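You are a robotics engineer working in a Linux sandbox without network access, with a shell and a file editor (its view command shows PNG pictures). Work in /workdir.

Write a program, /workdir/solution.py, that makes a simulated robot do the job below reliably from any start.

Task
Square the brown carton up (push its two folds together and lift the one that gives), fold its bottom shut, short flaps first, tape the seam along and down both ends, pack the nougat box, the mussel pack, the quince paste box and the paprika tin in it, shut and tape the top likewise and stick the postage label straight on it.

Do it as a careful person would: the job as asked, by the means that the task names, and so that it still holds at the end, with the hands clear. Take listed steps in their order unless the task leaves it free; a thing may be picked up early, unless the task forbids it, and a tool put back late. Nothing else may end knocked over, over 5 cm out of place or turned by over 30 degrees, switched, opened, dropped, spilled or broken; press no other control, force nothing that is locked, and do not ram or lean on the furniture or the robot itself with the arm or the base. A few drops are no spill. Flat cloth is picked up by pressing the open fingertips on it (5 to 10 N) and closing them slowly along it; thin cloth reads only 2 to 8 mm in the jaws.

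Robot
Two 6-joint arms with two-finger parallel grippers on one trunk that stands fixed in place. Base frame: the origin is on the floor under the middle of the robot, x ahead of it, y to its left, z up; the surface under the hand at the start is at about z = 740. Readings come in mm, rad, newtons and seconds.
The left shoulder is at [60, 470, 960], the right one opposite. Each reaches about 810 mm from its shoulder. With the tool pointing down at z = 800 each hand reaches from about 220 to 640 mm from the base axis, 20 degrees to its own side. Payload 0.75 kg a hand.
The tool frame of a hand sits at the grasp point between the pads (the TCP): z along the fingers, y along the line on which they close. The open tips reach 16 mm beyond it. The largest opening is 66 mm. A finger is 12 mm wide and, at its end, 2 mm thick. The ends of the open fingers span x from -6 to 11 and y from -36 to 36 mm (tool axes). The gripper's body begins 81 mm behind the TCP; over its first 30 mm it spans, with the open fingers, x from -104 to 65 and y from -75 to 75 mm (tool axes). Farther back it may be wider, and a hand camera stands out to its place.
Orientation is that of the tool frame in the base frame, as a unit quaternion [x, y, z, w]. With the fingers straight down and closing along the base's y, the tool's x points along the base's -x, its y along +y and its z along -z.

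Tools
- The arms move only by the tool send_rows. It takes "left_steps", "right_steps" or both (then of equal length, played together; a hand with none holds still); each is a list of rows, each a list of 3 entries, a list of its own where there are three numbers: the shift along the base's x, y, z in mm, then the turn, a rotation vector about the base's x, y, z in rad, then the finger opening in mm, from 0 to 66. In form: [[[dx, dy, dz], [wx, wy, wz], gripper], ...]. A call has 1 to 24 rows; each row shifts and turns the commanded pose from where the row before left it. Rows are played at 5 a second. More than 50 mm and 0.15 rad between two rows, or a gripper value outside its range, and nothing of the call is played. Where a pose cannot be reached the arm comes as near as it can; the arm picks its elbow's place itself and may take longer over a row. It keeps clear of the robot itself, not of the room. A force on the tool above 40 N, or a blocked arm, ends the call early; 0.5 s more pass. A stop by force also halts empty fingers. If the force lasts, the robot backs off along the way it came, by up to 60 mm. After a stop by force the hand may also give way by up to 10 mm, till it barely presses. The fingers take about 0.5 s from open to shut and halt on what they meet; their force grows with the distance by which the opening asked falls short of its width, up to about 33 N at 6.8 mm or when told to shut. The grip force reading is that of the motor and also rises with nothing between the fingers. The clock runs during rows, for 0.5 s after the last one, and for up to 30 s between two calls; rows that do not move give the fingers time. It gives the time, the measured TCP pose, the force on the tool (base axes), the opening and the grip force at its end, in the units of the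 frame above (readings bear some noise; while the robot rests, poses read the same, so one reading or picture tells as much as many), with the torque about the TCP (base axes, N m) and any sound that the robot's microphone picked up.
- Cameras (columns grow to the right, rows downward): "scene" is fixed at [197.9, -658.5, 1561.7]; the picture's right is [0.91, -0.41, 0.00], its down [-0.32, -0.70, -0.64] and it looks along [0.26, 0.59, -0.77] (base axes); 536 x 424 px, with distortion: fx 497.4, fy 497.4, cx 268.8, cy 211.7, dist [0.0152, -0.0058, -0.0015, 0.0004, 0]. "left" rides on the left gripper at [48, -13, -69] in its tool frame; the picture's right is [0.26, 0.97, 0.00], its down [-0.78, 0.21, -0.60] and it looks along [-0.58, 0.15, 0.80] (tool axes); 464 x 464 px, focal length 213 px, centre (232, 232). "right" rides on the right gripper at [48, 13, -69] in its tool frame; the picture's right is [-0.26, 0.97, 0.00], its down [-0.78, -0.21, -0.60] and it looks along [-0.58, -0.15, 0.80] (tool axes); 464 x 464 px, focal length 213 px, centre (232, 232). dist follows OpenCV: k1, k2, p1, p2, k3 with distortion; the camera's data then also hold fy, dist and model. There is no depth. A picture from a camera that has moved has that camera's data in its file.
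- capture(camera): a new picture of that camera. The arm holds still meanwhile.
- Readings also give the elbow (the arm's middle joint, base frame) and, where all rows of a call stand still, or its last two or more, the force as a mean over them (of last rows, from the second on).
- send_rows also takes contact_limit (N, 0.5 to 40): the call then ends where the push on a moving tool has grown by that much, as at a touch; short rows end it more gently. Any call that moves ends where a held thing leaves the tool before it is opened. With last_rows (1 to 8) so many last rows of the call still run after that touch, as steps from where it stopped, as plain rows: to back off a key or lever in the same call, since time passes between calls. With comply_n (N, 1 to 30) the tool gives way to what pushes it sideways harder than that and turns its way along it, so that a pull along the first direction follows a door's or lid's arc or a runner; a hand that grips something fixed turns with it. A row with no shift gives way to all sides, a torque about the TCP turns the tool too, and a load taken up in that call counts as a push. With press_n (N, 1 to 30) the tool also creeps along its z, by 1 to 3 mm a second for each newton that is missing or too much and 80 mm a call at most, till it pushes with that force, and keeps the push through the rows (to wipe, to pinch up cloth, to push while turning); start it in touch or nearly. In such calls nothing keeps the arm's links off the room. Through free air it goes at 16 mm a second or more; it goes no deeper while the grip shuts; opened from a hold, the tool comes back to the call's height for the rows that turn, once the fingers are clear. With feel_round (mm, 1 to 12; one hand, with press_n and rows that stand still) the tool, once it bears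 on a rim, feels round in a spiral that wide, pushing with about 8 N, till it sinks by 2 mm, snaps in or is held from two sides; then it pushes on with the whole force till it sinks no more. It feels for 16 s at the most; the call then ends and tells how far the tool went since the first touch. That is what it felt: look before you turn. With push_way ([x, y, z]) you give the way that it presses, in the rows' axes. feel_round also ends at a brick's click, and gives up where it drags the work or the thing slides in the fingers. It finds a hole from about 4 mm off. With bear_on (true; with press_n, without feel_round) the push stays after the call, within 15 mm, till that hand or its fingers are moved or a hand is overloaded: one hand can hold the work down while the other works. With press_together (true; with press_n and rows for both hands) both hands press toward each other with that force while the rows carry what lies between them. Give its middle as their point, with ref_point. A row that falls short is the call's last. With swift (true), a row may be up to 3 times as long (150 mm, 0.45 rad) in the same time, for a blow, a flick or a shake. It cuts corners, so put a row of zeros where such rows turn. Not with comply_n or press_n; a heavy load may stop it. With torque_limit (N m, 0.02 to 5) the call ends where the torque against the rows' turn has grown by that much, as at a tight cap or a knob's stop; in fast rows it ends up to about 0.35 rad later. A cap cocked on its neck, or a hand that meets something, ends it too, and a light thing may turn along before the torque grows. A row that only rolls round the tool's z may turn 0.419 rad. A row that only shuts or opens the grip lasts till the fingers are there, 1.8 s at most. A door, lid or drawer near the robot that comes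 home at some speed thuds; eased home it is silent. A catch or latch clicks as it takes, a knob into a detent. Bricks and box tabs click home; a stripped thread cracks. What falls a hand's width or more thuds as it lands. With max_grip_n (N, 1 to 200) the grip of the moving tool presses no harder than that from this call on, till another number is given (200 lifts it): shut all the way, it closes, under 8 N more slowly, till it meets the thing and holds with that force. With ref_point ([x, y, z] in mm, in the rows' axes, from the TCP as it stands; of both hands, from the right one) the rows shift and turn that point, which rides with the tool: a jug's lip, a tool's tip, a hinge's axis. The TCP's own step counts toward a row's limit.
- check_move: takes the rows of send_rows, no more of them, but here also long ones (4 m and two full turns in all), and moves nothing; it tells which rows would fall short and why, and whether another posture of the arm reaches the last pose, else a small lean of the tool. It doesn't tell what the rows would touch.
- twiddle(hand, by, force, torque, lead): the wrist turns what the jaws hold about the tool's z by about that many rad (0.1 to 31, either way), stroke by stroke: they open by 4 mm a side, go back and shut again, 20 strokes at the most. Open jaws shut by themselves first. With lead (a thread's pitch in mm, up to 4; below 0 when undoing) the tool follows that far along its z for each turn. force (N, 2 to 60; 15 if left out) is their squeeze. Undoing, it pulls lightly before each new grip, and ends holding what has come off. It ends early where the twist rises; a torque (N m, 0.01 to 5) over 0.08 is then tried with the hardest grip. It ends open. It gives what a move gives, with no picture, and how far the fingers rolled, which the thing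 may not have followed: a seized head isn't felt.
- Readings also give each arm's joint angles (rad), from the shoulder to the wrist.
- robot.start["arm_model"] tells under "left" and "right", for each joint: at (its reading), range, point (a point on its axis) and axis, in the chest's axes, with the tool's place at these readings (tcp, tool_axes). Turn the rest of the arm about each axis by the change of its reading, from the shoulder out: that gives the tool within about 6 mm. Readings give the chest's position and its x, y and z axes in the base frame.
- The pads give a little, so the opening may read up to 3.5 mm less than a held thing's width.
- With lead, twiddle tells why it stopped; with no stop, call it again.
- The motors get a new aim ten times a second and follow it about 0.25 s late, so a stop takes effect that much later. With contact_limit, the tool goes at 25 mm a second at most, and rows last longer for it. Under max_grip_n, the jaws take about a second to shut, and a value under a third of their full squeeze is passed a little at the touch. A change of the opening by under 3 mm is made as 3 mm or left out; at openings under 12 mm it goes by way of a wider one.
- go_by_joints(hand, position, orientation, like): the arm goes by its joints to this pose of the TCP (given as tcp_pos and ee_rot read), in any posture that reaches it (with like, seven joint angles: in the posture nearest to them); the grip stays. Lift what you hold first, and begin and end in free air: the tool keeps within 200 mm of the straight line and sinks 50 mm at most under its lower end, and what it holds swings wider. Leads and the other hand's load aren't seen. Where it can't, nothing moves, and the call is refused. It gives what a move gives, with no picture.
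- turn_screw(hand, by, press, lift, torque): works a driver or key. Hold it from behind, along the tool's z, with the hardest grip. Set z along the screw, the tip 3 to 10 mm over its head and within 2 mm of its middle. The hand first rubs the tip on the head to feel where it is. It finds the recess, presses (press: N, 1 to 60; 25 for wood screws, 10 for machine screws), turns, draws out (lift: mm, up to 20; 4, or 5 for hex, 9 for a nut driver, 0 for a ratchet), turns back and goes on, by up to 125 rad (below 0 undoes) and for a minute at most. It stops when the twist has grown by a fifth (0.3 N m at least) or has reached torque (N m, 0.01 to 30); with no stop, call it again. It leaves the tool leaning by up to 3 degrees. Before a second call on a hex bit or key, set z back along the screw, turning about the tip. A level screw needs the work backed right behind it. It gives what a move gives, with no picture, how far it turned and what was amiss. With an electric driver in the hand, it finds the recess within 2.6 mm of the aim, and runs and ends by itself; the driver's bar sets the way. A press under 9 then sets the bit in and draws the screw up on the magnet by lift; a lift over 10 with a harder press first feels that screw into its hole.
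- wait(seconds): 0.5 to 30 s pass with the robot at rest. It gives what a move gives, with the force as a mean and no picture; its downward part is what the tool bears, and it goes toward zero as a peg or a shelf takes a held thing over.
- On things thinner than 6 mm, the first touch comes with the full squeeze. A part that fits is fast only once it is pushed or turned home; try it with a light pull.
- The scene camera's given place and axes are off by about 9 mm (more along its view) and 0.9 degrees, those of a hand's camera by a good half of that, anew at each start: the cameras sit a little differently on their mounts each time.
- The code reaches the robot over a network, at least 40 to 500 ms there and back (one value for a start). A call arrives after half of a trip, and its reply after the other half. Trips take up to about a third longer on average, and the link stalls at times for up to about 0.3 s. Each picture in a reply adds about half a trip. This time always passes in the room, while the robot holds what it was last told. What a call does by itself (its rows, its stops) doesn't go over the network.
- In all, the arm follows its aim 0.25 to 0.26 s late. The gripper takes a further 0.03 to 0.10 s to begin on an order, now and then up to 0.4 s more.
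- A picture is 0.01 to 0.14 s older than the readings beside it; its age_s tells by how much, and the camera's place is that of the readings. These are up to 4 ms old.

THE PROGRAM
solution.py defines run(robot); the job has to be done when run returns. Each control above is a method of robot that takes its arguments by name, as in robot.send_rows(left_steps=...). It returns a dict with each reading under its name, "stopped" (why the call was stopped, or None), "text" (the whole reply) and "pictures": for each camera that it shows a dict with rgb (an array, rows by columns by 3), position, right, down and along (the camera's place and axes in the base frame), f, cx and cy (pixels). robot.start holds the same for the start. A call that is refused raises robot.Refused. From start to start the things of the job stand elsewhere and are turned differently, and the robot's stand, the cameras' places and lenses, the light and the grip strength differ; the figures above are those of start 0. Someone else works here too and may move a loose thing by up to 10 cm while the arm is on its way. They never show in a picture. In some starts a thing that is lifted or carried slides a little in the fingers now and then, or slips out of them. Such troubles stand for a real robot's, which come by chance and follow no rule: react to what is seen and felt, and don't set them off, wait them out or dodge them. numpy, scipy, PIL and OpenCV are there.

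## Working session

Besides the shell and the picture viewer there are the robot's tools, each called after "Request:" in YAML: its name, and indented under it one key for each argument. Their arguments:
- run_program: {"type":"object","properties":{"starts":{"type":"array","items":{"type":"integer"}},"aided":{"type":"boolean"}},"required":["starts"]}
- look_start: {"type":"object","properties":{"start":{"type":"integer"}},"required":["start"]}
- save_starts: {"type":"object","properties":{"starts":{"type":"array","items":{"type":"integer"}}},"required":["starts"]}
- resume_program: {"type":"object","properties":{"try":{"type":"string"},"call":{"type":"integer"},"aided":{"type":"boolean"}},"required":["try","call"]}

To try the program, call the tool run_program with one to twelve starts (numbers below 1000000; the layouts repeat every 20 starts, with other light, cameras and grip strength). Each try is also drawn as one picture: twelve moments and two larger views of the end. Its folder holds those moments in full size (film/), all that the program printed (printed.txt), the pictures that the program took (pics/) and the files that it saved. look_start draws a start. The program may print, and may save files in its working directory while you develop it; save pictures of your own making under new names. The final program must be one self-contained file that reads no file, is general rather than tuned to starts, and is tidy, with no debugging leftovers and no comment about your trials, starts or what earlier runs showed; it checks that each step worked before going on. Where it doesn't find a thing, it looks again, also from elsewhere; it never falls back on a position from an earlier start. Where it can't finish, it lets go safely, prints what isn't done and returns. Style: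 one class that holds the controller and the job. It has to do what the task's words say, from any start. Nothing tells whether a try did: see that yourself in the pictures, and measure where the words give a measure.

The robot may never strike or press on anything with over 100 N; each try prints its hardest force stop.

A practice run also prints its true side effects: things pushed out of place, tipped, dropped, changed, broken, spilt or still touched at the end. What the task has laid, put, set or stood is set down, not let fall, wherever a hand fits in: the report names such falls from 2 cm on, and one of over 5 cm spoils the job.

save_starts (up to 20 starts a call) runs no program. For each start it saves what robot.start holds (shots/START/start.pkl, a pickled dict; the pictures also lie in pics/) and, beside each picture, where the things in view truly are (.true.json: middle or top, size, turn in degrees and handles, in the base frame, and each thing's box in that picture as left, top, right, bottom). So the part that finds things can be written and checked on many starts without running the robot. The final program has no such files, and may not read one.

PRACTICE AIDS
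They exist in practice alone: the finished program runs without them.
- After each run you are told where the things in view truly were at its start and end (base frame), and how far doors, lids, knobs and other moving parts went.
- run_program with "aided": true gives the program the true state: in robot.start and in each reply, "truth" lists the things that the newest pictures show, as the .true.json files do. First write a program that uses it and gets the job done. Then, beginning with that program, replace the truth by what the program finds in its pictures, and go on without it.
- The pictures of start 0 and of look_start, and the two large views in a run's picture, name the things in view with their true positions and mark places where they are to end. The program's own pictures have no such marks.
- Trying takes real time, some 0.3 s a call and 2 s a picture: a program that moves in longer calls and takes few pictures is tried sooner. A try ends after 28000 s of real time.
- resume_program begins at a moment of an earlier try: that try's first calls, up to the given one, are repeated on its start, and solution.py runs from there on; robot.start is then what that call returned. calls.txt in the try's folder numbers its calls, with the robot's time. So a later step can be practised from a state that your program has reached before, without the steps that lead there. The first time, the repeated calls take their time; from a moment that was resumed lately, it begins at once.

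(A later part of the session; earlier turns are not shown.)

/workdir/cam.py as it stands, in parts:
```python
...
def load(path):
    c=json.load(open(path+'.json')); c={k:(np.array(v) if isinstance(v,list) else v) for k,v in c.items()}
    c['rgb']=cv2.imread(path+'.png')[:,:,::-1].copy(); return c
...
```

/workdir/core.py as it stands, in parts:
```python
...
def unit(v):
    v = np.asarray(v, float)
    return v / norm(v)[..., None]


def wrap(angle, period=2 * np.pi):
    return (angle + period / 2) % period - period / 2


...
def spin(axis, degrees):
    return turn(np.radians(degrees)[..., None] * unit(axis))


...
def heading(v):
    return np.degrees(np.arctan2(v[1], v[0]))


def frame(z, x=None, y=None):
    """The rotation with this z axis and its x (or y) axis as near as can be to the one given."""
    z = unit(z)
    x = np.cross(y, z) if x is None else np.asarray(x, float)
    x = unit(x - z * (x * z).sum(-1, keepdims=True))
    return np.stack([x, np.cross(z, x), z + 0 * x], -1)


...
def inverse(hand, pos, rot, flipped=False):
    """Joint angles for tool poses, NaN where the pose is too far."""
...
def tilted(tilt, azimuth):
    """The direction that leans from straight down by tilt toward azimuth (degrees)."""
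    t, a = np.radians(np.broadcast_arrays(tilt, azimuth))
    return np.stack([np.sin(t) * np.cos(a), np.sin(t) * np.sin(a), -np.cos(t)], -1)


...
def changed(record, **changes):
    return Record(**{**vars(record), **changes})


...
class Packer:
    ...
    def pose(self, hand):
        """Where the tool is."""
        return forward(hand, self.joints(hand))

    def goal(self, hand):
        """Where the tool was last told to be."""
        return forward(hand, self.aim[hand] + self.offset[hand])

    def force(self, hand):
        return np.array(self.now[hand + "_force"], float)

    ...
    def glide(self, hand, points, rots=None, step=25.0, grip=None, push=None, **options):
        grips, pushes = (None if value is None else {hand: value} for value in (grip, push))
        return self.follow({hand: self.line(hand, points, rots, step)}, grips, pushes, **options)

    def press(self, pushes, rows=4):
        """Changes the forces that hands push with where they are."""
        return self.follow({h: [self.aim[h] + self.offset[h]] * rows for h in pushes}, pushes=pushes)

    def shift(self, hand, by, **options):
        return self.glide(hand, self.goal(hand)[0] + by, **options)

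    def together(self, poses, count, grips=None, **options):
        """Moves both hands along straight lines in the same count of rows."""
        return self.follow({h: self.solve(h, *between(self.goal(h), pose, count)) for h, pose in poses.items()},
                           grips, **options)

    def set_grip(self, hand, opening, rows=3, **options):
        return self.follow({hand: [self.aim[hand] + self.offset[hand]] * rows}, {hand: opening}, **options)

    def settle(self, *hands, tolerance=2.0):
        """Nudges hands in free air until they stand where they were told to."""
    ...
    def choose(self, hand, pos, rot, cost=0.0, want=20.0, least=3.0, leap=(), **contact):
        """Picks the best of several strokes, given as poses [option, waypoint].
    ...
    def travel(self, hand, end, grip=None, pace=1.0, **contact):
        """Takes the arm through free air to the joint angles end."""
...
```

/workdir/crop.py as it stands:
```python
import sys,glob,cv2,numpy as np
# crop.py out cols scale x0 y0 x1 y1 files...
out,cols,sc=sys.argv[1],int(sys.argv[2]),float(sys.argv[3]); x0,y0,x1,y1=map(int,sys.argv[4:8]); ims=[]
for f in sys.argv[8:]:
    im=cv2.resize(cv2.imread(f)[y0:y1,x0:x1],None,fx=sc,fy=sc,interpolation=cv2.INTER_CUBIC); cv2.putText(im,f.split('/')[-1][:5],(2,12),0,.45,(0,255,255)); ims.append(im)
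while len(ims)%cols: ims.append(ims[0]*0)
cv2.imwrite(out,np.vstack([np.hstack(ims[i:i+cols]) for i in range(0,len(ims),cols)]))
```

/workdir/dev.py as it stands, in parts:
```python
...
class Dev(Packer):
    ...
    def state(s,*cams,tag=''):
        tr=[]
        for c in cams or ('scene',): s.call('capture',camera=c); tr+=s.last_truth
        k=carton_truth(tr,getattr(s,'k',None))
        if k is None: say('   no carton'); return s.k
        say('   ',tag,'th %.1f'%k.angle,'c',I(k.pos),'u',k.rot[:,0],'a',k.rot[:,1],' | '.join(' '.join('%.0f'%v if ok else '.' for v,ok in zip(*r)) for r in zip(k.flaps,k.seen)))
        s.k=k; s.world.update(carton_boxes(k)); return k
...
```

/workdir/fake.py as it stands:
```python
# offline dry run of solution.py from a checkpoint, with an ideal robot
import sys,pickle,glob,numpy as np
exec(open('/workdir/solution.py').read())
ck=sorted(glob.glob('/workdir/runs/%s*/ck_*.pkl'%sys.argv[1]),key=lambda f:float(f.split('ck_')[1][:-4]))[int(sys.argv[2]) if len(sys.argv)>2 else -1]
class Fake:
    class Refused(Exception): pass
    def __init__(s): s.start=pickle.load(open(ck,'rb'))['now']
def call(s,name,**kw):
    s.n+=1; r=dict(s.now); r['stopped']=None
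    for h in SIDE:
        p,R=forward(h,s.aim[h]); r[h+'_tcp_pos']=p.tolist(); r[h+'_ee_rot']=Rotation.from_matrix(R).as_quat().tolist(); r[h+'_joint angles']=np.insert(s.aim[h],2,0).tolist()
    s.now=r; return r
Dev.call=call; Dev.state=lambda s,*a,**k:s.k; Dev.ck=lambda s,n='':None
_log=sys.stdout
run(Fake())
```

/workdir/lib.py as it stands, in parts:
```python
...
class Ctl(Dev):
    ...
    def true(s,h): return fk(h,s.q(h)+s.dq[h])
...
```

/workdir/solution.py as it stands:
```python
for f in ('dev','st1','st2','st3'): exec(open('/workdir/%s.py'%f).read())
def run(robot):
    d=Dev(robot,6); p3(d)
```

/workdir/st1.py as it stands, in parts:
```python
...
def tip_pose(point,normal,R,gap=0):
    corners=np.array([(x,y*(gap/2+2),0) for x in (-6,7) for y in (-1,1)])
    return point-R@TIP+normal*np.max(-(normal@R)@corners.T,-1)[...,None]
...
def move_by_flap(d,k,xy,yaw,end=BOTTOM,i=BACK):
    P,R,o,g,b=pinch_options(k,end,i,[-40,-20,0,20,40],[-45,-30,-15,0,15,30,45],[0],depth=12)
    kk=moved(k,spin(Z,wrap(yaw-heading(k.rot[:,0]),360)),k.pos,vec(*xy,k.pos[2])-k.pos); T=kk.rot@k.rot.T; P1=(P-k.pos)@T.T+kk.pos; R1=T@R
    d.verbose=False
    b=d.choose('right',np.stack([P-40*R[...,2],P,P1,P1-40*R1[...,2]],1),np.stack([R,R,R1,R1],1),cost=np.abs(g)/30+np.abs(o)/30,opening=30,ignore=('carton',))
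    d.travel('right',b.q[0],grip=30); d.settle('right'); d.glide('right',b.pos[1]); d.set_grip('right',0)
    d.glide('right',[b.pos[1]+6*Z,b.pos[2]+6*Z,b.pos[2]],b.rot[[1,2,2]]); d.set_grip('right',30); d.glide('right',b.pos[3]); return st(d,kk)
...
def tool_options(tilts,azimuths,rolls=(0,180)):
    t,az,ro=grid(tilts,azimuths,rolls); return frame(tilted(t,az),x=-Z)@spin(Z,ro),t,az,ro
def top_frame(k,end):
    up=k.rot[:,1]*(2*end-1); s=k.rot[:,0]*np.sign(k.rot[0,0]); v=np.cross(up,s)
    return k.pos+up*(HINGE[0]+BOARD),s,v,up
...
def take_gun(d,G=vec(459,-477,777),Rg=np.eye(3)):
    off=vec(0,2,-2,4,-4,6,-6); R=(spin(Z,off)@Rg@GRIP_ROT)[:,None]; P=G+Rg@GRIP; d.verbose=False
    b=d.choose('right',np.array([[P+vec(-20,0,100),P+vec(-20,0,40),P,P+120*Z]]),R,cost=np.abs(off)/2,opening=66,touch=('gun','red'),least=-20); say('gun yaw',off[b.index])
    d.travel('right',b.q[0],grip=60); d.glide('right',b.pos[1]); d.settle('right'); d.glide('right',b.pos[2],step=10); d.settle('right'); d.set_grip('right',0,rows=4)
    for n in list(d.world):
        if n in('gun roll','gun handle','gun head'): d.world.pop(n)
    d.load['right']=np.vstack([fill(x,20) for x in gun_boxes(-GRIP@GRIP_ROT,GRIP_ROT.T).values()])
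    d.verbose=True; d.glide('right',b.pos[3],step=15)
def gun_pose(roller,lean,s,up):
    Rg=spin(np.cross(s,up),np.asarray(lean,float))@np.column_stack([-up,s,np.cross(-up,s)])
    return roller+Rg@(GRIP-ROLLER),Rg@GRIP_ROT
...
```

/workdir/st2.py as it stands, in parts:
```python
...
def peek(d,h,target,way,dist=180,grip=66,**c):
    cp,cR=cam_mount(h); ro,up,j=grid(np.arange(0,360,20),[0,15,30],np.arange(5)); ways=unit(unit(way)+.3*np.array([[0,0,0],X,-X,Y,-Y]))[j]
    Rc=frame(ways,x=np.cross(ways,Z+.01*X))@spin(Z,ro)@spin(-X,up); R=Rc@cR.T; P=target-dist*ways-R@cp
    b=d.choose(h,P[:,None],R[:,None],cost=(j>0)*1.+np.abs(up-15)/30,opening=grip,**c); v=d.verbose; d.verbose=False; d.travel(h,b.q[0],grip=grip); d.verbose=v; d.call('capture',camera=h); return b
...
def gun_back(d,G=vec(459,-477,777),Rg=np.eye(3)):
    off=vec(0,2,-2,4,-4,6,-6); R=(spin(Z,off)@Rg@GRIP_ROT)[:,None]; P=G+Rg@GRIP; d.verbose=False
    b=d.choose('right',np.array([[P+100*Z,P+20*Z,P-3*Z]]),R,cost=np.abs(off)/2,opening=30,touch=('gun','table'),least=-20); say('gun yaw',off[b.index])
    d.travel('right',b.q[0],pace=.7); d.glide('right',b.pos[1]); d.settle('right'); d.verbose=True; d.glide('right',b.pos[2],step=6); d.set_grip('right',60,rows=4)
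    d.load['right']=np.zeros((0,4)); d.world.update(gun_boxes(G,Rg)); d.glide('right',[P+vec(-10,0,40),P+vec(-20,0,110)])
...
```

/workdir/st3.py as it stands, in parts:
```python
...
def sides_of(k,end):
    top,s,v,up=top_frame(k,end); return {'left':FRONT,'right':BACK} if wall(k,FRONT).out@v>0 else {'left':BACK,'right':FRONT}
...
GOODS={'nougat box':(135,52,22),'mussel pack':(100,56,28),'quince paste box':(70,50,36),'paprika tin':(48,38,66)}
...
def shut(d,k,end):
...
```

Request:
resume_program:
  try: "074_start6"
  call: 451
  aided: true

```text
start 6: the program ran to its end; ended at 829 s after 108 calls; force stops 0; side effects: none; picture: runs/075_start6/film.png
truly, at the start (base frame, mm): brown carton middle [431.0, -128.0, 742.0], turned -90.0 degrees; nougat box middle [572.0, 200.0, 759.0], turned 87.0 degrees; brown carton inside top [388.0, -128.0, 816.0], turned -90.0 degrees; mussel pack middle [486.0, 193.0, 762.0], turned 82.0 degrees; quince paste box middle [398.0, 326.0, 766.0], turned 81.0 degrees; paprika tin middle [518.0, 315.0, 781.0], turned 91.0 degrees; postage label middle [372.0, 203.0, 823.0], turned 85.0 degrees; label feeder middle [346.0, 206.0, 785.0], turned 85.0 degrees; brown carton left bottom flap middle [349.0, -95.0, 748.0], turned to 0.0 degrees (shut 90.0, open 0.0); brown carton front bottom flap middle [345.0, -128.0, 742.0], turned to 0.0 degrees (shut 90.0, open 0.0); brown carton left wall middle [431.0, -95.0, 748.0], turned to 2.0 degrees (shut 90.0, open 0.0); parcel board middle [451.0, 246.0, 744.0], turned 85.0 degrees; brown carton left top flap middle [512.0, -95.0, 748.0], turned to 0.0 degrees (shut 90.0, open 0.0); brown carton back bottom flap middle [346.0, -273.0, 751.0], turned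 to 0.0 degrees (shut 90.0, open 0.0); brown carton front top flap middle [516.0, -128.0, 742.0], turned to 0.0 degrees (shut 90.0, open 0.0); brown carton back wall middle [431.0, -273.0, 751.0], turned to 178.0 degrees (shut 90.0, open 0.0)
truly, at the end (base frame, mm): brown carton middle [404.0, -106.0, 790.0], turned -24.0 degrees; brown carton inside top [373.0, -174.0, 748.0], turned -24.0 degrees; postage label middle [372.0, 203.0, 823.0], turned 85.0 degrees; brown carton right wall middle [469.0, -217.0, 790.0], turned to 91.6 degrees (shut 90.0, open 0.0); brown carton right top flap middle [435.0, -201.0, 834.0], turned to 90.0 degrees (shut 90.0, open 0.0); brown carton right bottom flap middle [435.0, -201.0, 745.0], turned to 89.7 degrees (shut 90.0, open 0.0); brown carton back top flap middle [354.0, -206.0, 838.0], turned to 90.3 degrees (shut 90.0, open 0.0); brown carton back wall middle [339.0, -240.0, 790.0], turned to 88.4 degrees (shut 90.0, open 0.0); brown carton front top flap middle [389.0, -140.0, 838.0], turned to 89.9 degrees (shut 90.0, open 0.0); red tape gun middle [463.0, -482.0, 777.0], turned 2.0 degrees; brown carton back bottom flap middle [354.0, -206.0, 742.0], turned to 90.0 degrees (shut 90.0, open 0.0); brown carton front bottom flap middle [389.0, -140.0, 742.0], turned to 90.0 degrees (shut 90.0, open 0.0); tape gun board middle [460.0, -490.0, 744.0], turned -90.0 degrees; brown carton left top flap middle [307.0, -145.0, 834.0], turned to 90.0 degrees (shut 90.0, open 0.0); label feeder middle [346.0, 206.0, 785.0], turned 85.0 degrees; brown carton left bottom flap middle [307.0, -145.0, 745.0], turned to 89.7 degrees (shut 90.0, open 0.0)
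truly, parts that move: brown carton left bottom flap turns from 90 (shut) to 0 (open) degrees: 0 at the start, 0 to 89.9 on the way, 89.7 at the end; brown carton front bottom flap turns from 90 (shut) to 0 (open) degrees: 0 at the start, 0 to 90 on the way, 90 at the end; brown carton left wall turns from 90 (shut) to 0 (open) degrees: 2 at the start, 2 to 92.3 on the way, 91.6 at the end; brown carton left top flap turns from 90 (shut) to 0 (open) degrees: 0 at the start, -1.1 to 150 on the way, 90 at the end; brown carton back bottom flap turns from 90 (shut) to 0 (open) degrees: 0 at the start, 0 to 90.2 on the way, 90 at the end; brown carton front top flap turns from 90 (shut) to 0 (open) degrees: 0 at the start, -51.8 to 89.9 on the way, 89.9 at the end; brown carton back wall turns from 90 (shut) to 0 (open) degrees: 178 at the start, 87.7 to 178 on the way, 88.4 at the end; brown carton back top flap turns from 90 (shut) to 0 (open) degrees: -53.3 at the start, -55.1 to 90.4 on the way, 90.3 at the end
CK creased 486
CK shut 506
CK gun 513
CK taped 559
```

```bash
cd /workdir && R=$(ls -d runs/075*/); grep -v "^\[" $R/log.txt | sed 's/ a \[.*\] / /' | cut -c1-150; ls $R/pics | grep png | tr '\n' ' '
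```

```text
loaded /workdir/runs/074_start6/ck_646.30.pkl
     th 92.3 c 378 -236 790 u [ 1. -0.  0.] . . 90 . | -52 -1 -53 -1
     th 92.3 c 375 -163 790 u [ 0.94 -0.33 -0.  ] . . 90 90 | . -1 -53 -1
crease 0 0 0 180 room 14 66 66 66 66 66 66 66 66 66 60 45 35 66 66 66
     th 92.3 c 374 -163 790 u [ 0.94 -0.33 -0.  ] 90 90 90 90 | -52 142 -53 .
    free th 92.3 c 374 -163 790 u [ 0.94 -0.33  0.  ] 90 90 90 . | -52 83 -53 -1
crease 0 0 0 0 room 18 66 66 66 66 66 66 66 66 66 60 45 32 66 66 66
     th 92.3 c 375 -164 790 u [ 0.94 -0.33 -0.  ] 90 . 90 90 | -52 83 -53 150
    free th 92.3 c 375 -163 790 u [ 0.94 -0.33 -0.  ] 90 . 90 90 | -52 83 -53 87
CK creased call 486 t 707.9
left 60 -94.39899545620646 180
right 45 70.60100454379355 180
     th 92.3 c 374 -163 790 u [ 0.94 -0.33  0.  ] 90 90 90 . | -11 83 -2 87
     th 92.3 c 375 -175 790 u [ 0.91 -0.41 -0.  ] 90 90 90 90 | 6 84 46 88
     th 91.6 c 372 -174 790 u [ 0.91 -0.41  0.  ] 90 90 90 90 | 74 89 86 90
     th 91.6 c 372 -173 790 u [ 0.91 -0.41 -0.  ] 90 90 90 90 | 88 90 90 90
     th 91.6 c 372 -173 790 u [ 0.91 -0.41  0.  ] 90 90 90 90 | 88 90 90 90
CK shut call 506 t 736.3
   tight: gun handle 8 @2 (-45 0 -120); table 13 @2 (-4 -34 15)
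gun yaw 2.0
CK gun call 513 t 748.2
   tight: mussel pack 14 @1 (144 25 119); stand 16 @8 (82 7 57)
 [ 1.73  0.14  2.18 -1.39  0.98  1.2 ]] 14.292086091796435
   roller 30 -58 -> 26 -65 -5 F 1 -0 0 M [0.02, 0.26, 0.19] gap 21.7
     th 91.6 c 372 -173 790 u [ 0.91 -0.41  0.  ] 90 90 90 90 | 88 90 90 90
   roller 20 -58 -> 18 -60 -0 F 15 3 -5 M [-0.02, 0.26, 0.24] gap 21.7
  ! heard rip
   roller 10 -58 -> 5 -61 -0 F 17 1 -6 M [-0.26, -0.56, 0.05] gap 22.0
  ! heard snap, rip
   roller 10 -30 -> -2 -36 -3 F 6 -3 -12 M [-0.22, -1.07, -0.3] gap 22.4
  ! heard rip
   roller 10 -2 -> -2 -9 -4 F 5 -2 -12 M [-0.14, -1.0, -0.28] gap 22.8
     th 91.6 c 372 -173 790 u [ 0.91 -0.41  0.  ] 90 90 90 90 | 88 90 90 90
   roller 0 24 -> -12 18 -2 F 14 4 -2 M [0.12, 0.36, 0.17] gap 21.7
   roller -8 18 -> -19 11 -2 F 14 4 -2 M [0.13, 0.43, 0.18] gap 21.7
  ! heard rip
   roller -8 10 -> -19 8 2 F 5 2 11 M [-0.12, 0.36, 0.16] gap 21.7
     th 91.6 c 372 -173 790 u [ 0.91 -0.41  0.  ] 90 90 90 90 | 90 90 90 90
  ! heard rip
   roller -79 10 -> -86 7 -1 F 8 4 9 M [-0.21, 0.04, 0.08] gap 21.7
  ! heard rip, rip, rip, rip
   roller 14 10 -> 9 2 -1 F 4 -8 3 M [-0.33, -0.35, 0.16] gap 22.0
     th 91.6 c 372 -173 790 u [ 0.91 -0.41  0.  ] 90 90 90 90 | 90 90 90 90
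   roller -24 -14 -> -35 -34 -4 F -1 2 -0 M [0.14, 0.13, -0.3] gap 21.7
   roller -10 -14 -> -10 -32 -7 F -4 10 -10 M [0.19, 0.16, -0.33] gap 21.7
     th 91.6 c 372 -173 790 u [ 0.91 -0.41  0.  ] 90 90 90 90 | 90 90 90 90
   roller -10 -54 -> -6 -70 -6 F -4 3 2 M [0.25, 0.3, -0.34] gap 21.7
  ! heard snap, rip, snap
   roller -10 -52 -> -13 -67 -2 F -6 11 -6 M [0.28, 0.38, -0.31] gap 22.0
   roller -35 -50 -> -38 -68 -3 F 3 -9 -3 M [0.2, 0.3, 0.32] gap 22.0
gun yaw 2.0
     th 91.6 c 372 -173 790 u [ 0.91 -0.41  0.  ] 90 90 90 . | 90 90 90 90
CK taped call 559 t 829.0
503_scene.png 513_scene.png 522_scene.png 525_scene.png 533_scene.png 536_scene.png 546_scene.png 548_scene.png 550_scene.png 553_scene.png 555_scene.png 556_right.png 570_right.png 575_scene.png 579_scene.png 580_right.png 586_scene.png 589_scene.png 590_right.png 607_scene.png 609_right.png 
```

```bash
cd /workdir && R=$(ls -d runs/075*/)pics; python3 crop.py v/b.png 3 1.2 150 160 450 424 $R/575_scene.png $R/586_scene.png $R/607_scene.png; python3 crop.py v/c.png 3 0.776 0 0 464 464 $R/580_right.png $R/590_right.png $R/609_right.png; python3 -c "
import cv2,numpy as np
a,b=cv2.imread('v/b.png'),cv2.imread('v/c.png'); cv2.imwrite('v/a.png',np.vstack([a[:,:1080],b[:,:1080]]))"
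```

```text
(no output)
```

View /workdir/v/a.png

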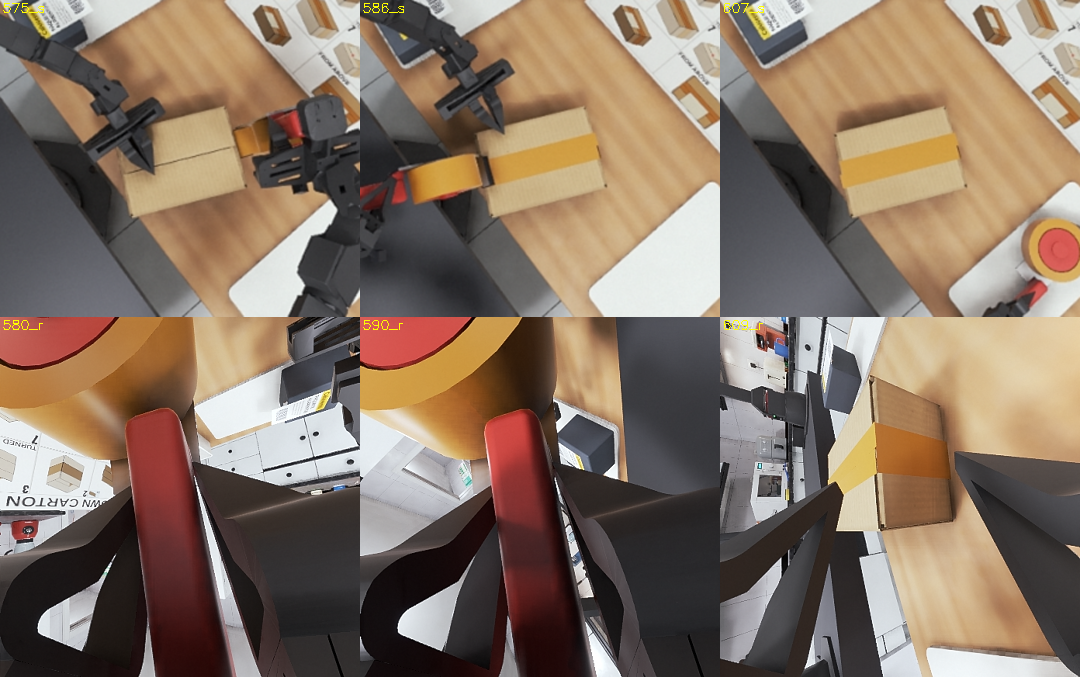

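```bash
cd /workdir && R=$(ls -d runs/075*/)pics; python3 crop.py v/b.png 1 2.5 120 70 320 290 $R/609_right.png; python3 - <<'EOF'
import cv2,numpy as np,json,pickle
a=cv2.imread('v/b.png'); s=pickle.load(open('shots/6/start.pkl','rb')); print(s.keys())
b=cv2.imread('runs/074_start6/film.png'); print(b.shape)
import glob
f=sorted(glob.glob('runs/074_start6/pics/*_right.png'))[3]; c=cv2.resize(cv2.imread(f)[0:200,330:464],None,fx=2.75,fy=2.75,interpolation=cv2.INTER_CUBIC)
cv2.imwrite('v/a.png',np.hstack([a,c]))
EOF
```

```text
dict_keys(['stopped', 'text', 't', 'left_tcp_pos', 'left_ee_rot', 'left_force', 'left_moment', 'left_finger_gap', 'left_grasp_force', 'left_joint angles', 'left_elbow', 'right_tcp_pos', 'right_ee_rot', 'right_force', 'right_moment', 'right_finger_gap', 'right_grasp_force', 'right_joint angles', 'right_elbow', 'chest position', 'chest axes', 'pictures', 'arm_model'])
(1000, 1280, 3)
```

View /workdir/v/a.png

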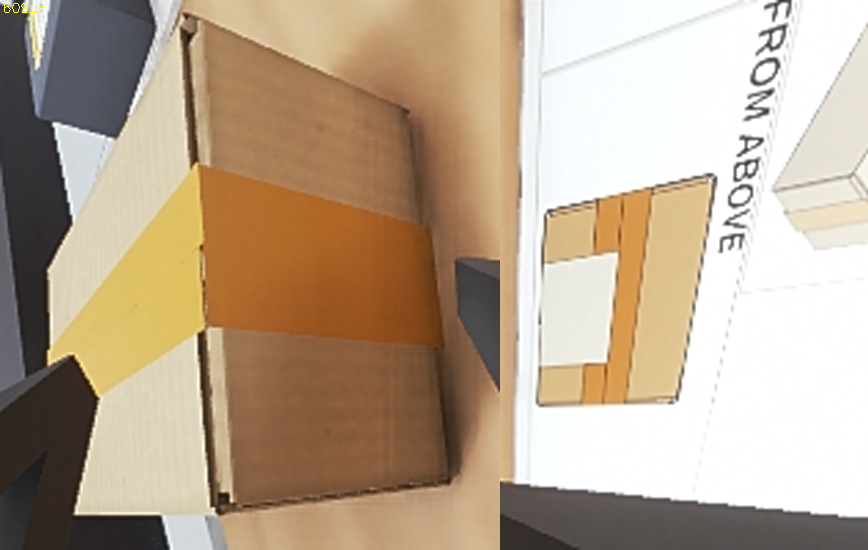

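```bash
cd /workdir; grep -A8 "^def peek" st2.py; python3 -c "
import json
t=json.load(open('shots/6/pics/000_scene.true.json'))
t=t if isinstance(t,list) else t['things'] if 'things' in t else t
for x in t:
    if 'label' in x['name'] or 'goal' in str(x): print(x)
" | cut -c1-400; cat >> st3.py <<'EOF'
def p4(d):
    k=d.state(); top,s,v,up=top_frame(k,TOP); E=108.7; d.verbose=False
    for n in GOODS: d.world.pop(n,0)
    peek(d,'right',top-E*s-30*up,unit(s+.7*v-.9*up),170)
    peek(d,'right',vec(700,-250,830),unit(vec(1,0,-.6)),230)
    peek(d,'left',vec(410,203,823),unit(vec(-.3,-1,-.35)),150)
    peek(d,'left',vec(390,203,823),unit(vec(0,-.3,-1)),160); d.ck('seen')
EOF
sed -i 's/p3(d)/p4(d)/' solution.py; python3 fake.py 075 2>&1 | cut -c1-130 | tail
```

```text
def peek(d,h,target,way,dist=180,grip=66,**c):
    cp,cR=cam_mount(h); ro,up,j=grid(np.arange(0,360,20),[0,15,30],np.arange(5)); ways=unit(unit(way)+.3*np.array([[0,0,0],X,-X,Y,-Y]))[j]
    Rc=frame(ways,x=np.cross(ways,Z+.01*X))@spin(Z,ro)@spin(-X,up); R=Rc@cR.T; P=target-dist*ways-R@cp
    b=d.choose(h,P[:,None],R[:,None],cost=(j>0)*1.+np.abs(up-15)/30,opening=grip,**c); v=d.verbose; d.verbose=False; d.travel(h,b.q[0],grip=grip); d.verbose=v; d.call('capture',camera=h); return b
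def tape3(d):
    k=d.state(); end=BOTTOM; top,s,v,up=top_frame(k,end); E=LENGTH/2+BOARD
    G=lambda a,z,l,side=0:gun_pose(top+a*s+z*up+side*v,l,s,up)
    def go(*W,step=8):
        d.glide('right',np.array([G(*w)[0] for w in W]),np.array([G(*w)[1] for w in W]),step=step); d.state('scene','left'); t=[x for x in d.last_truth if 'tape' in x['name']]; say('    ',[(x['name'],x.get('centre'),x.get('yaw')) for x in t])
{'name': 'postage label', 'centre': [372.0, 203.0, 823.0], 'size': [76.0, 114.0, 0.0], 'yaw': 85.0, 'tilt': 0, 'foot_top_z': [822.0, 824.0], 'box': [178, 145, 228, 193]}
{'name': 'label feeder', 'centre': [346.0, 206.0, 785.0], 'size': [120.0, 118.0, 75.0], 'yaw': 85.0, 'tilt': 0, 'foot_top_z': [748.0, 823.0], 'box': [156, 145, 224, 215]}
loaded /workdir/runs/075_start6/ck_829.00.pkl
```

Request:
resume_program:
  try: "075_start6"
  call: 559
  aided: true

```text
start 6: the program ran to its end; ended at 850 s after 11 calls; force stops 0; side effects: none; picture: runs/076_start6/film.png
truly, at the start (base frame, mm): brown carton middle [431.0, -128.0, 742.0], turned -90.0 degrees; nougat box middle [572.0, 200.0, 759.0], turned 87.0 degrees; brown carton inside top [388.0, -128.0, 816.0], turned -90.0 degrees; mussel pack middle [486.0, 193.0, 762.0], turned 82.0 degrees; quince paste box middle [398.0, 326.0, 766.0], turned 81.0 degrees; paprika tin middle [518.0, 315.0, 781.0], turned 91.0 degrees; postage label middle [372.0, 203.0, 823.0], turned 85.0 degrees; label feeder middle [346.0, 206.0, 785.0], turned 85.0 degrees; brown carton left bottom flap middle [349.0, -95.0, 748.0], turned to 0.0 degrees (shut 90.0, open 0.0); brown carton front bottom flap middle [345.0, -128.0, 742.0], turned to 0.0 degrees (shut 90.0, open 0.0); brown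 carton left wall middle [431.0, -95.0, 748.0], turned to 2.0 degrees (shut 90.0, open 0.0); parcel board middle [451.0, 246.0, 744.0], turned 85.0 degrees; brown carton left top flap middle [512.0, -95.0, 748.0], turned to 0.0 degrees (shut 90.0, open 0.0); brown carton back bottom flap middle [346.0, -273.0, 751.0], turned to 0.0 degrees (shut 90.0, open 0.0); brown carton front top flap middle [516.0, -128.0, 742.0], turned to 0.0 degrees (shut 90.0, open 0.0); brown carton back wall middle [431.0, -273.0, 751.0], turned to 178.0 degrees (shut 90.0, open 0.0)
truly, at the end (base frame, mm): brown carton middle [404.0, -106.0, 790.0], turned -24.0 degrees; postage label middle [372.0, 203.0, 823.0], turned 85.0 degrees; label feeder middle [346.0, 206.0, 785.0], turned 85.0 degrees; parcel board middle [451.0, 246.0, 744.0], turned 85.0 degrees; brown carton right top flap middle [435.0, -201.0, 834.0], turned to 90.0 degrees (shut 90.0, open 0.0); carton leaflet middle [770.0, -180.0, 873.0], turned -90.0 degrees; brown carton front top flap middle [389.0, -140.0, 838.0], turned to 89.9 degrees (shut 90.0, open 0.0); brown carton back top flap middle [354.0, -206.0, 838.0], turned to 90.3 degrees (shut 90.0, open 0.0); brown carton back wall middle [339.0, -240.0, 790.0], turned to 88.4 degrees (shut 90.0, open 0.0); brown carton front bottom flap middle [389.0, -140.0, 742.0], turned to 90.0 degrees (shut 90.0, open 0.0); red tape gun middle [463.0, -482.0, 777.0], turned 2.0 degrees; brown carton left top flap middle [307.0, -145.0, 834.0], turned to 90.0 degrees (shut 90.0, open 0.0); tape gun board middle [460.0, -490.0, 744.0], turned -90.0 degrees; brown carton left wall middle [274.0, -129.0, 790.0], turned to 91.6 degrees (shut 90.0, open 0.0); yellow t-shirt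 middle [773.0, 235.0, 776.0], its own corners (two of the hem, then the upper outer ends) [[694.0, 230.0, 745.0], [766.0, 239.0, 745.0], [822.0, 136.0, 745.0], [718.0, 311.0, 745.0]], the middle of its top edge [856.0, 213.0, 749.0], 20% lying open; washing basin middle [770.0, 225.0, 770.0], turned -90.0 degrees
truly, parts that move: brown carton left bottom flap turns from 90 (shut) to 0 (open) degrees: 0 at the start, 0 to 89.9 on the way, 89.7 at the end; brown carton front bottom flap turns from 90 (shut) to 0 (open) degrees: 0 at the start, 0 to 90 on the way, 90 at the end; brown carton left wall turns from 90 (shut) to 0 (open) degrees: 2 at the start, 2 to 92.3 on the way, 91.6 at the end; brown carton left top flap turns from 90 (shut) to 0 (open) degrees: 0 at the start, -1.1 to 150 on the way, 90 at the end; brown carton back bottom flap turns from 90 (shut) to 0 (open) degrees: 0 at the start, 0 to 90.2 on the way, 90 at the end; brown carton front top flap turns from 90 (shut) to 0 (open) degrees: 0 at the start, -51.7 to 89.9 on the way, 89.9 at the end; brown carton back wall turns from 90 (shut) to 0 (open) degrees: 178 at the start, 87.7 to 178 on the way, 88.4 at the end; brown carton back top flap turns from 90 (shut) to 0 (open) degrees: -53.2 at the start, -55.1 to 90.4 on the way, 90.3 at the end
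CK seen 570
```

```bash
cd /workdir && R=$(ls -d runs/076*/)pics; python3 crop.py v/a.png 2 1.15 0 0 464 464 $(ls $R/6*_right.png $R/6*_left.png)
```

```text
(no output)
```

View /workdir/v/a.png

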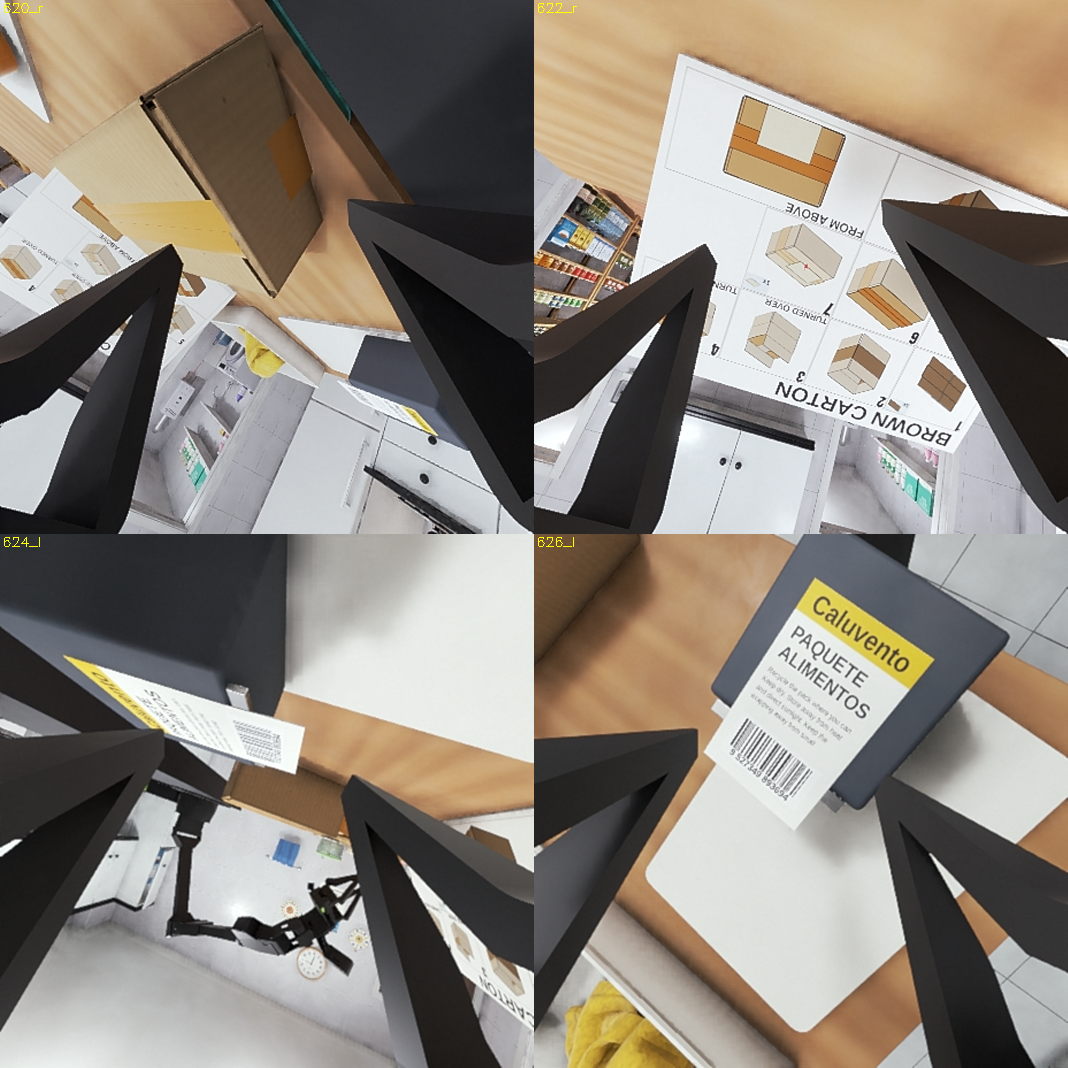

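```bash
cd /workdir; cat >> st3.py <<'EOF'
def tape(d,k,end,down=56):
    top,s,v,up=top_frame(k,end); E=LENGTH/2+BOARD; h='right'; d.point[h]=(ROLLER-GRIP)@GRIP_ROT
    G=lambda a,z,l:gun_pose(top+a*s+z*up,l,s,up)
    def at():
        p,R=d.pose(h); r=p+R@d.point[h]-top; return vec(r@s,r@up,r@v)
    def go(*W,step=8,push=None):
        ok=d.glide(h,np.array([G(*w)[0] for w in W]),np.array([G(*w)[1] for w in W]),step=step,push=push); e=[E*np.sign(W[-1][0]),0,0]
        say('   roller',I(vec(*W[-1][:2])-e[:2]),'->',I(at()-e),'F',I(d.force(h)),'M',d.now['right_moment'],'gap',d.gap(h),d.now.get('heard','')); assert ok
        return d.now.get('heard','')
    def creep(sg,z,lean):
        for a in range(14,-20,-4):
            if 'rip' in go((sg*(E+a),z,lean)): break
        go((sg*(E+a-3),z,lean)); return sg*(E+a-3)
    W=[(E+40,40,0),(E+30,-58,0),(E+12,0,0),(30,12,15),(-10,12,28),(-40,12,42),(-70,12,50),(-E,12,58),(-E-12,-55,58),(-E-12,-55,46),(-E-12,-55,35)]
    b=d.choose(h,np.array([[G(*w)[0] for w in W]]),np.array([[G(*w)[1] for w in W]]),ignore=('carton','arm'),least=-50); say(b.q[[0,-2]],b.room)
    d.verbose=False; d.travel(h,b.q[0]); go((E+30,-down,0),step=20); d.settle(h)
    a=creep(1,-down,0); go((a,-30,0)); go((a,-2,0))
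    go((E+14,6,0),(E+12,20,2),(E,26,4),(E-10,22,5)); go((E-10,8,5),step=4,push=-6*up)
    go((30,8,15),step=12)
    pl,Rl=d.goal('left'); d.press({'left':0*up},2); d.glide('left',[pl+17*up,pl+17*up+70*v,pl+70*v],step=12); d.press({'left':-15*up},2)
    go((-10,8,28),(-40,8,42),(-E+8,8,58),step=12,push=-5*up)
    go((-E+4,16,58),push=0*s); go((-E-14,18,58),(-E-24,4,58),(-E-22,-14,58)); a=creep(-1,-14,58)
    go((a,-35,58)); go((a,-down,58)); go((a,-down,50)); go((a,-down,43)); go((a,-down,35)); go((-E-35,-50,38)); d.point[h]=TIP
    d.press({'left':0*up},2); d.shift('left',60*up+30*v); d.travel('left',inverse('left',vec(380,150,1050),frame(tilted(20,-60),x=-X)))
    d.shift('right',vec(-10,0,110)); gun_back(d); d.state()
    peek(d,'right',top+E*s-20*up,unit(-s+.5*v-.7*up),170); peek(d,'right',top-E*s-30*up,unit(s+.7*v-.9*up),170)
def p5(d):
    k=d.state(); d.verbose=False
    k=move_by_flap(d,k,(375,-165),160,BOTTOM,sides_of(k,BOTTOM)['right'])
    k=shut(d,k,BOTTOM); d.ck('shut'); take_gun(d); d.ck('gun'); tape(d,k,BOTTOM); d.ck('taped')
EOF
sed -i 's/p4(d)/p5(d)/' solution.py; ls runs/056*/ck*;  python3 fake.py 056 0 2>&1 | cut -c1-130 | grep -v '^\[\|roller'| tail; grep CK runs/056*/log.txt
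```

```text
runs/056_start6/ck_212.40.pkl
runs/056_start6/ck_233.00.pkl
runs/056_start6/ck_252.50.pkl
loaded /workdir/runs/056_start6/ck_212.40.pkl
left 60 -95.00000405965069 180
right 45 69.99999594034932 180
   tight: gun handle 8 @2 (-45 0 -120); table 13 @2 (-4 -34 15)
gun yaw 2.0
 [ 1.73 -0.06  2.16 -1.27  0.97  0.91]] 51.074149168528706
gun yaw 2.0
CK creased call 175 t 212.4
CK three call 192 t 233.0
CK four call 208 t 252.5
```

Request:
resume_program:
  try: "056_start6"
  call: 175
  aided: true

```text
start 6: the program ran to its end; ended at 357 s after 89 calls; force stops 2, the hardest at 44 N; side effects: none; picture: runs/077_start6/film.png
truly, at the start (base frame, mm): brown carton middle [431.0, -128.0, 742.0], turned -90.0 degrees; nougat box middle [572.0, 200.0, 759.0], turned 87.0 degrees; brown carton inside top [388.0, -128.0, 816.0], turned -90.0 degrees; mussel pack middle [486.0, 193.0, 762.0], turned 82.0 degrees; quince paste box middle [398.0, 326.0, 766.0], turned 81.0 degrees; paprika tin middle [518.0, 315.0, 781.0], turned 91.0 degrees; postage label middle [372.0, 203.0, 823.0], turned 85.0 degrees; label feeder middle [346.0, 206.0, 785.0], turned 85.0 degrees; brown carton left bottom flap middle [349.0, -95.0, 748.0], turned to 0.0 degrees (shut 90.0, open 0.0); brown carton front bottom flap middle [345.0, -128.0, 742.0], turned to 0.0 degrees (shut 90.0, open 0.0); brown carton left wall middle [431.0, -95.0, 748.0], turned to 2.0 degrees (shut 90.0, open 0.0); parcel board middle [451.0, 246.0, 744.0], turned 85.0 degrees; brown carton left top flap middle [512.0, -95.0, 748.0], turned to 0.0 degrees (shut 90.0, open 0.0); brown carton back bottom flap middle [346.0, -273.0, 751.0], turned to 0.0 degrees (shut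 90.0, open 0.0); brown carton front top flap middle [516.0, -128.0, 742.0], turned to 0.0 degrees (shut 90.0, open 0.0); brown carton back wall middle [431.0, -273.0, 751.0], turned to 178.0 degrees (shut 90.0, open 0.0)
truly, at the end (base frame, mm): brown carton middle [396.0, -87.0, 861.0], turned 158.0 degrees; nougat box middle [572.0, 200.0, 759.0], turned 87.0 degrees; brown carton inside top [368.0, -156.0, 904.0], turned 158.0 degrees; mussel pack middle [486.0, 193.0, 762.0], turned 82.0 degrees; quince paste box middle [398.0, 326.0, 766.0], turned 81.0 degrees; paprika tin middle [518.0, 315.0, 781.0], turned 91.0 degrees; postage label middle [372.0, 203.0, 823.0], turned 85.0 degrees; brown carton right wall middle [272.0, -118.0, 861.0], turned to 92.5 degrees (shut 90.0, open 0.0); brown carton right bottom flap middle [307.0, -130.0, 906.0], turned to 90.0 degrees (shut 90.0, open 0.0); brown carton back bottom flap middle [361.0, -193.0, 909.0], turned to 90.3 degrees (shut 90.0, open 0.0); brown carton right top flap middle [271.0, -118.0, 780.0], turned to -1.2 degrees (shut 90.0, open 0.0); brown carton front bottom flap middle [382.0, -121.0, 910.0], turned to 89.7 degrees (shut 90.0, open 0.0); brown carton back wall middle [347.0, -228.0, 861.0], turned to 87.5 degrees (shut 90.0, open 0.0); brown carton left bottom flap middle [436.0, -185.0, 906.0], turned to 89.9 degrees (shut 90.0, open 0.0); brown carton back top flap middle [347.0, -227.0, 776.0], turned to 0.5 degrees (shut 90.0, open 0.0); label feeder middle [346.0, 206.0, 785.0], turned 85.0 degrees
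truly, parts that move: brown carton left bottom flap turns from 90 (shut) to 0 (open) degrees: 0 at the start, -8 to 147.6 on the way, 89.9 at the end; brown carton front bottom flap turns from 90 (shut) to 0 (open) degrees: 0 at the start, -1.4 to 89.7 on the way, 89.7 at the end; brown carton left wall turns from 90 (shut) to 0 (open) degrees: 2 at the start, 2 to 135 on the way, 92.5 at the end; brown carton left top flap turns from 90 (shut) to 0 (open) degrees: 0 at the start, -1.8 to 0 on the way, -1.2 at the end; brown carton back bottom flap turns from 90 (shut) to 0 (open) degrees: 0 at the start, -13.8 to 90.3 on the way, 90.3 at the end; brown carton front top flap turns from 90 (shut) to 0 (open) degrees: 0 at the start, -1.1 to 3.3 on the way, 0.9 at the end; brown carton back wall turns from 90 (shut) to 0 (open) degrees: 178 at the start, 45 to 178 on the way, 87.5 at the end; brown carton back top flap turns from 90 (shut) to 0 (open) degrees: 0 at the start, -1 to 5.7 on the way, 0.5 at the end
CK shut 200
CK gun 208
CK taped 264
```

```bash
cd /workdir && R=$(ls -d runs/077*/); grep -v "^\[\|heard" $R/log.txt | sed 's/ a \[.*\] / /' | cut -c1-150; python3 crop.py v/a.png 2 0.9 0 0 464 464 $(ls $R/pics/*_right.png | tail -2)
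```

```text
loaded /workdir/runs/056_start6/ck_212.40.pkl
     th 87.3 c 381 -157 861 u [-1.    0.06 -0.  ] -1 86 -2 90 | . . . -1
     th 87.3 c 376 -166 861 u [-0.94  0.35 -0.  ] -1 86 -1 86 | . . 0 .
left 60 -95.22314020623196 180
right 45 69.77685979376805 180
     th 88.4 c 378 -160 861 u [-0.93  0.37  0.  ] 22 86 22 86 | 1 . 0 .
     th 88.9 c 378 -160 861 u [-0.93  0.37 -0.  ] 48 88 49 88 | 0 . 0 .
     th 88.7 c 378 -160 861 u [-0.93  0.38  0.  ] 81 89 81 89 | 0 . 1 .
     th 92.5 c 372 -156 861 u [-0.93  0.37 -0.  ] 86 90 90 90 | 2 . -0 .
     th 92.5 c 372 -156 861 u [-0.93  0.37  0.  ] 87 90 90 90 | 2 . -0 .
CK shut call 200 t 244.8
   tight: gun handle 8 @2 (-45 0 -120); table 13 @2 (-4 -34 15)
gun yaw 2.0
CK gun call 208 t 259.0
 [ 1.73 -0.01  2.09 -1.25  1.    0.91]] 56.125998471320685
   roller 30 -56 -> 30 -65 -5 F 9 3 0 M [-0.08, 0.26, 0.18] gap 21.7 
   roller 14 -56 -> 12 -57 1 F 16 3 -1 M [-0.01, 0.3, 0.21] gap 21.7 
   roller 10 -56 -> 13 -57 1 F 18 3 -2 M [0.03, 0.1, 0.18] gap 21.7 
   roller 6 -56 -> 12 -56 -0 F 18 3 -2 M [-0.01, -0.13, 0.19] gap 21.7 
   roller 2 -56 -> 11 -56 -1 F 15 3 -4 M [0.07, -0.57, -0.13] gap 21.7 
   roller -2 -56 -> 10 -56 -2 F 19 2 -3 M [-0.07, -0.4, 0.18] gap 22.0 rip
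   roller -5 -56 -> 9 -56 -3 F 19 3 -2 M [-0.1, -0.44, 0.18] gap 22.0 
   roller -5 -30 -> 8 -33 -5 F 6 -2 -12 M [0.04, -0.91, -0.09] gap 22.0 rip
   roller -5 -2 -> 4 -2 -4 F 4 -0 -8 M [-0.13, -0.55, -0.11] gap 22.0 rip
   roller -10 22 -> -12 15 -3 F 15 5 1 M [0.01, 0.34, 0.17] gap 21.7 
   roller -10 8 -> -14 5 -1 F 12 4 7 M [-0.24, 0.38, 0.19] gap 21.7 rip
   roller -79 8 -> -80 5 -4 F 10 6 7 M [-0.16, 0.18, 0.09] gap 21.7 rip, rip
   roller 8 8 -> 8 3 -2 F 3 -9 1 M [-0.2, -0.27, 0.23] gap 22.0 rip, rip, rip, rip
   roller 4 16 -> 0 8 -5 F 2 0 -10 M [0.23, 0.29, 0.32] gap 21.7 
   roller -22 -14 -> -24 -23 -4 F -2 0 0 M [0.06, 0.23, -0.32] gap 21.7 
   roller -14 -14 -> -16 -24 -6 F -6 11 -6 M [0.06, 0.25, -0.3] gap 21.7 
   roller -10 -14 -> -13 -25 -5 F -5 12 -6 M [0.04, 0.2, -0.36] gap 21.7 
   roller -6 -14 -> -8 -25 -5 F -4 12 -7 M [0.04, 0.23, -0.36] gap 21.7 
   roller -2 -14 -> -6 -25 -4 F -6 10 -6 M [0.05, 0.28, -0.33] gap 21.7 
   roller 2 -14 -> -5 -25 -4 F -7 11 -4 M [0.06, 0.42, -0.32] gap 21.7 
   roller 6 -14 -> -4 -25 -2 F -9 10 -4 M [0.05, 0.62, -0.42] gap 22.0 rip
   roller 9 -14 -> -3 -24 -2 F -9 12 -3 M [0.11, 0.68, -0.37] gap 22.0 
   roller 9 -35 -> -2 -45 -1 F -7 2 2 M [0.1, 0.65, -0.41] gap 22.0 rip
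   roller 9 -56 -> -2 -66 -1 F -6 3 3 M [0.13, 0.61, -0.4] gap 22.0 
   roller 9 -56 -> -2 -68 -3 F -6 12 -6 M [0.25, 0.44, -0.14] gap 22.0 
   roller 9 -56 -> -3 -68 -3 F -6 12 -6 M [0.13, 0.53, -0.24] gap 22.0 snap
   roller 9 -56 -> -7 -62 0 F -8 3 -6 M [0.15, 0.51, -0.33] gap 22.0 
   roller -35 -50 -> -39 -57 -4 F 3 -9 -5 M [0.22, 0.43, 0.2] gap 22.0 
gun yaw 2.0
     th 92.5 c 372 -158 861 u [-0.93  0.37  0.  ] 90 . 90 90 | . . 0 .
CK taped call 264 t 356.6
```

View /workdir/v/a.png

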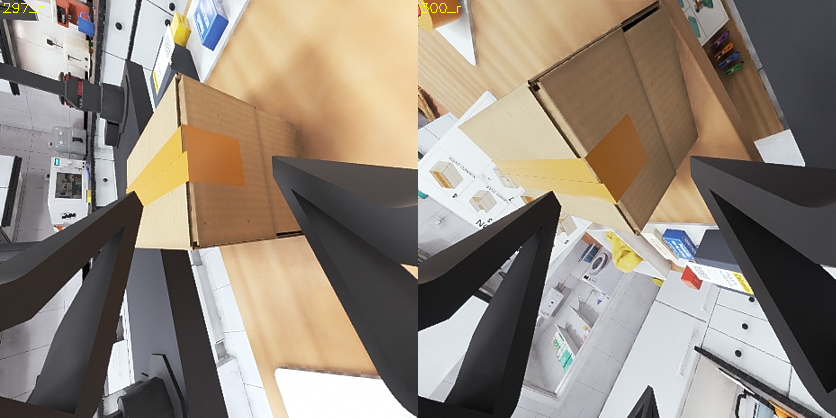

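```bash
cd /workdir; cat >> st3.py <<'EOF'
def shove(d,k,xy,yaw,F=12):
    top,s,v,up=top_frame(k,TOP); W=WIDTH/2+BOARD; d.verbose=False; c0=k.pos+10*Z; c1=vec(*xy,c0[2]); dy=wrap(yaw-heading(s),180); S={}
    for h,tilts,gap in (('left',[45,55,65],0),('right',[35,45,55],66)):
        R,t,a,ro=tool_options(tilts,heading(v*SIDE[h])+np.array([0,15,30] if h=='left' else [0])); P=[];RR=[]
        for f,g,z in ((0,30,60),(0,12,0),(0,-3,0),(1,-3,0),(1,20,0),(1,35,60)):
            T=spin(Z,dy*f); n=T@v*-SIDE[h]; Rr=T@R if h=='right' else R; P.append(tip_pose(c0+(c1-c0)*f+(W+g)*n+z*Z,n,Rr,gap)); RR.append(Rr)
        S[h]=b=d.choose(h,np.stack(P,1),np.stack(RR,1),cost=np.abs(t-50)/10,opening=gap,ignore=('carton',)); d.travel(h,b.q[0],grip=gap)
    go=lambda j,n:d.together({h:(b.pos[j],b.rot[j]) for h,b in S.items()},n)
    go(1,4); d.settle(*SIDE); d.verbose=True; go(2,3); d.press({'left':-F*v,'right':F*v}); go(3,10); d.press({h:0*v for h in SIDE}); go(4,2); go(5,3); return st(d,changed(k,pos=c1-10*Z,rot=spin(Z,dy)@k.rot))
def take_label(d,alpha=75,tilt=65):
    t=d.truth['postage label']; f=d.truth['label feeder']; c=vec(*t['centre']); way=spin(Z,t['yaw']+90)@X; way*=np.sign(way@(vec(*f['centre'])-c)); side=np.cross(Z,way)
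    d.world.pop('postage label',0); z=tilted(tilt,heading(way)+alpha); R=frame(z,y=Z)@spin(Z,vec(0,180)); tip=c-(57-13)*way-np.sign(alpha)*(38-15)*side; P=tip-R@TIP
    b=d.choose('left',np.stack([P-45*z+10*Z,P-35*z*[1,1,0],P,P+10*Z-15*way,P+60*Z-30*way],1),R[:,None],opening=26,least=-5); d.verbose=False
    d.travel('left',b.q[0],grip=26); d.glide('left',b.pos[1]); d.settle('left'); d.verbose=True; d.glide('left',b.pos[2],step=8); d.settle('left')
    def see(): d.state('scene','left','right'); say('   ',d.truth['postage label'])
    peek(d,'right',c-40*way,unit(vec(-.1,1,-.45)),260); see(); d.set_grip('left',0,rows=4); see(); d.glide('left',b.pos[3],step=5); see(); d.glide('left',b.pos[4],step=8); see()
    d.label=Record(pos=(c-b.pos[2])@b.rot[2],rot=b.rot[2].T@np.column_stack([way,side,Z]))
def p6(d):
    k=d.state(); k=shove(d,k,(365,-95),-5); d.ck('shoved'); take_label(d); d.ck('label')
EOF
sed -i 's/p5(d)/p6(d)/' solution.py; python3 fake.py 076 2>&1 | cut -c1-130 | grep -v '^\[\|name'| tail
```

```text
loaded /workdir/runs/076_start6/ck_850.10.pkl
   tight: label feeder 3 @2 (11 20 -15); parcel board 50 @2 (-24 64 -91)
```

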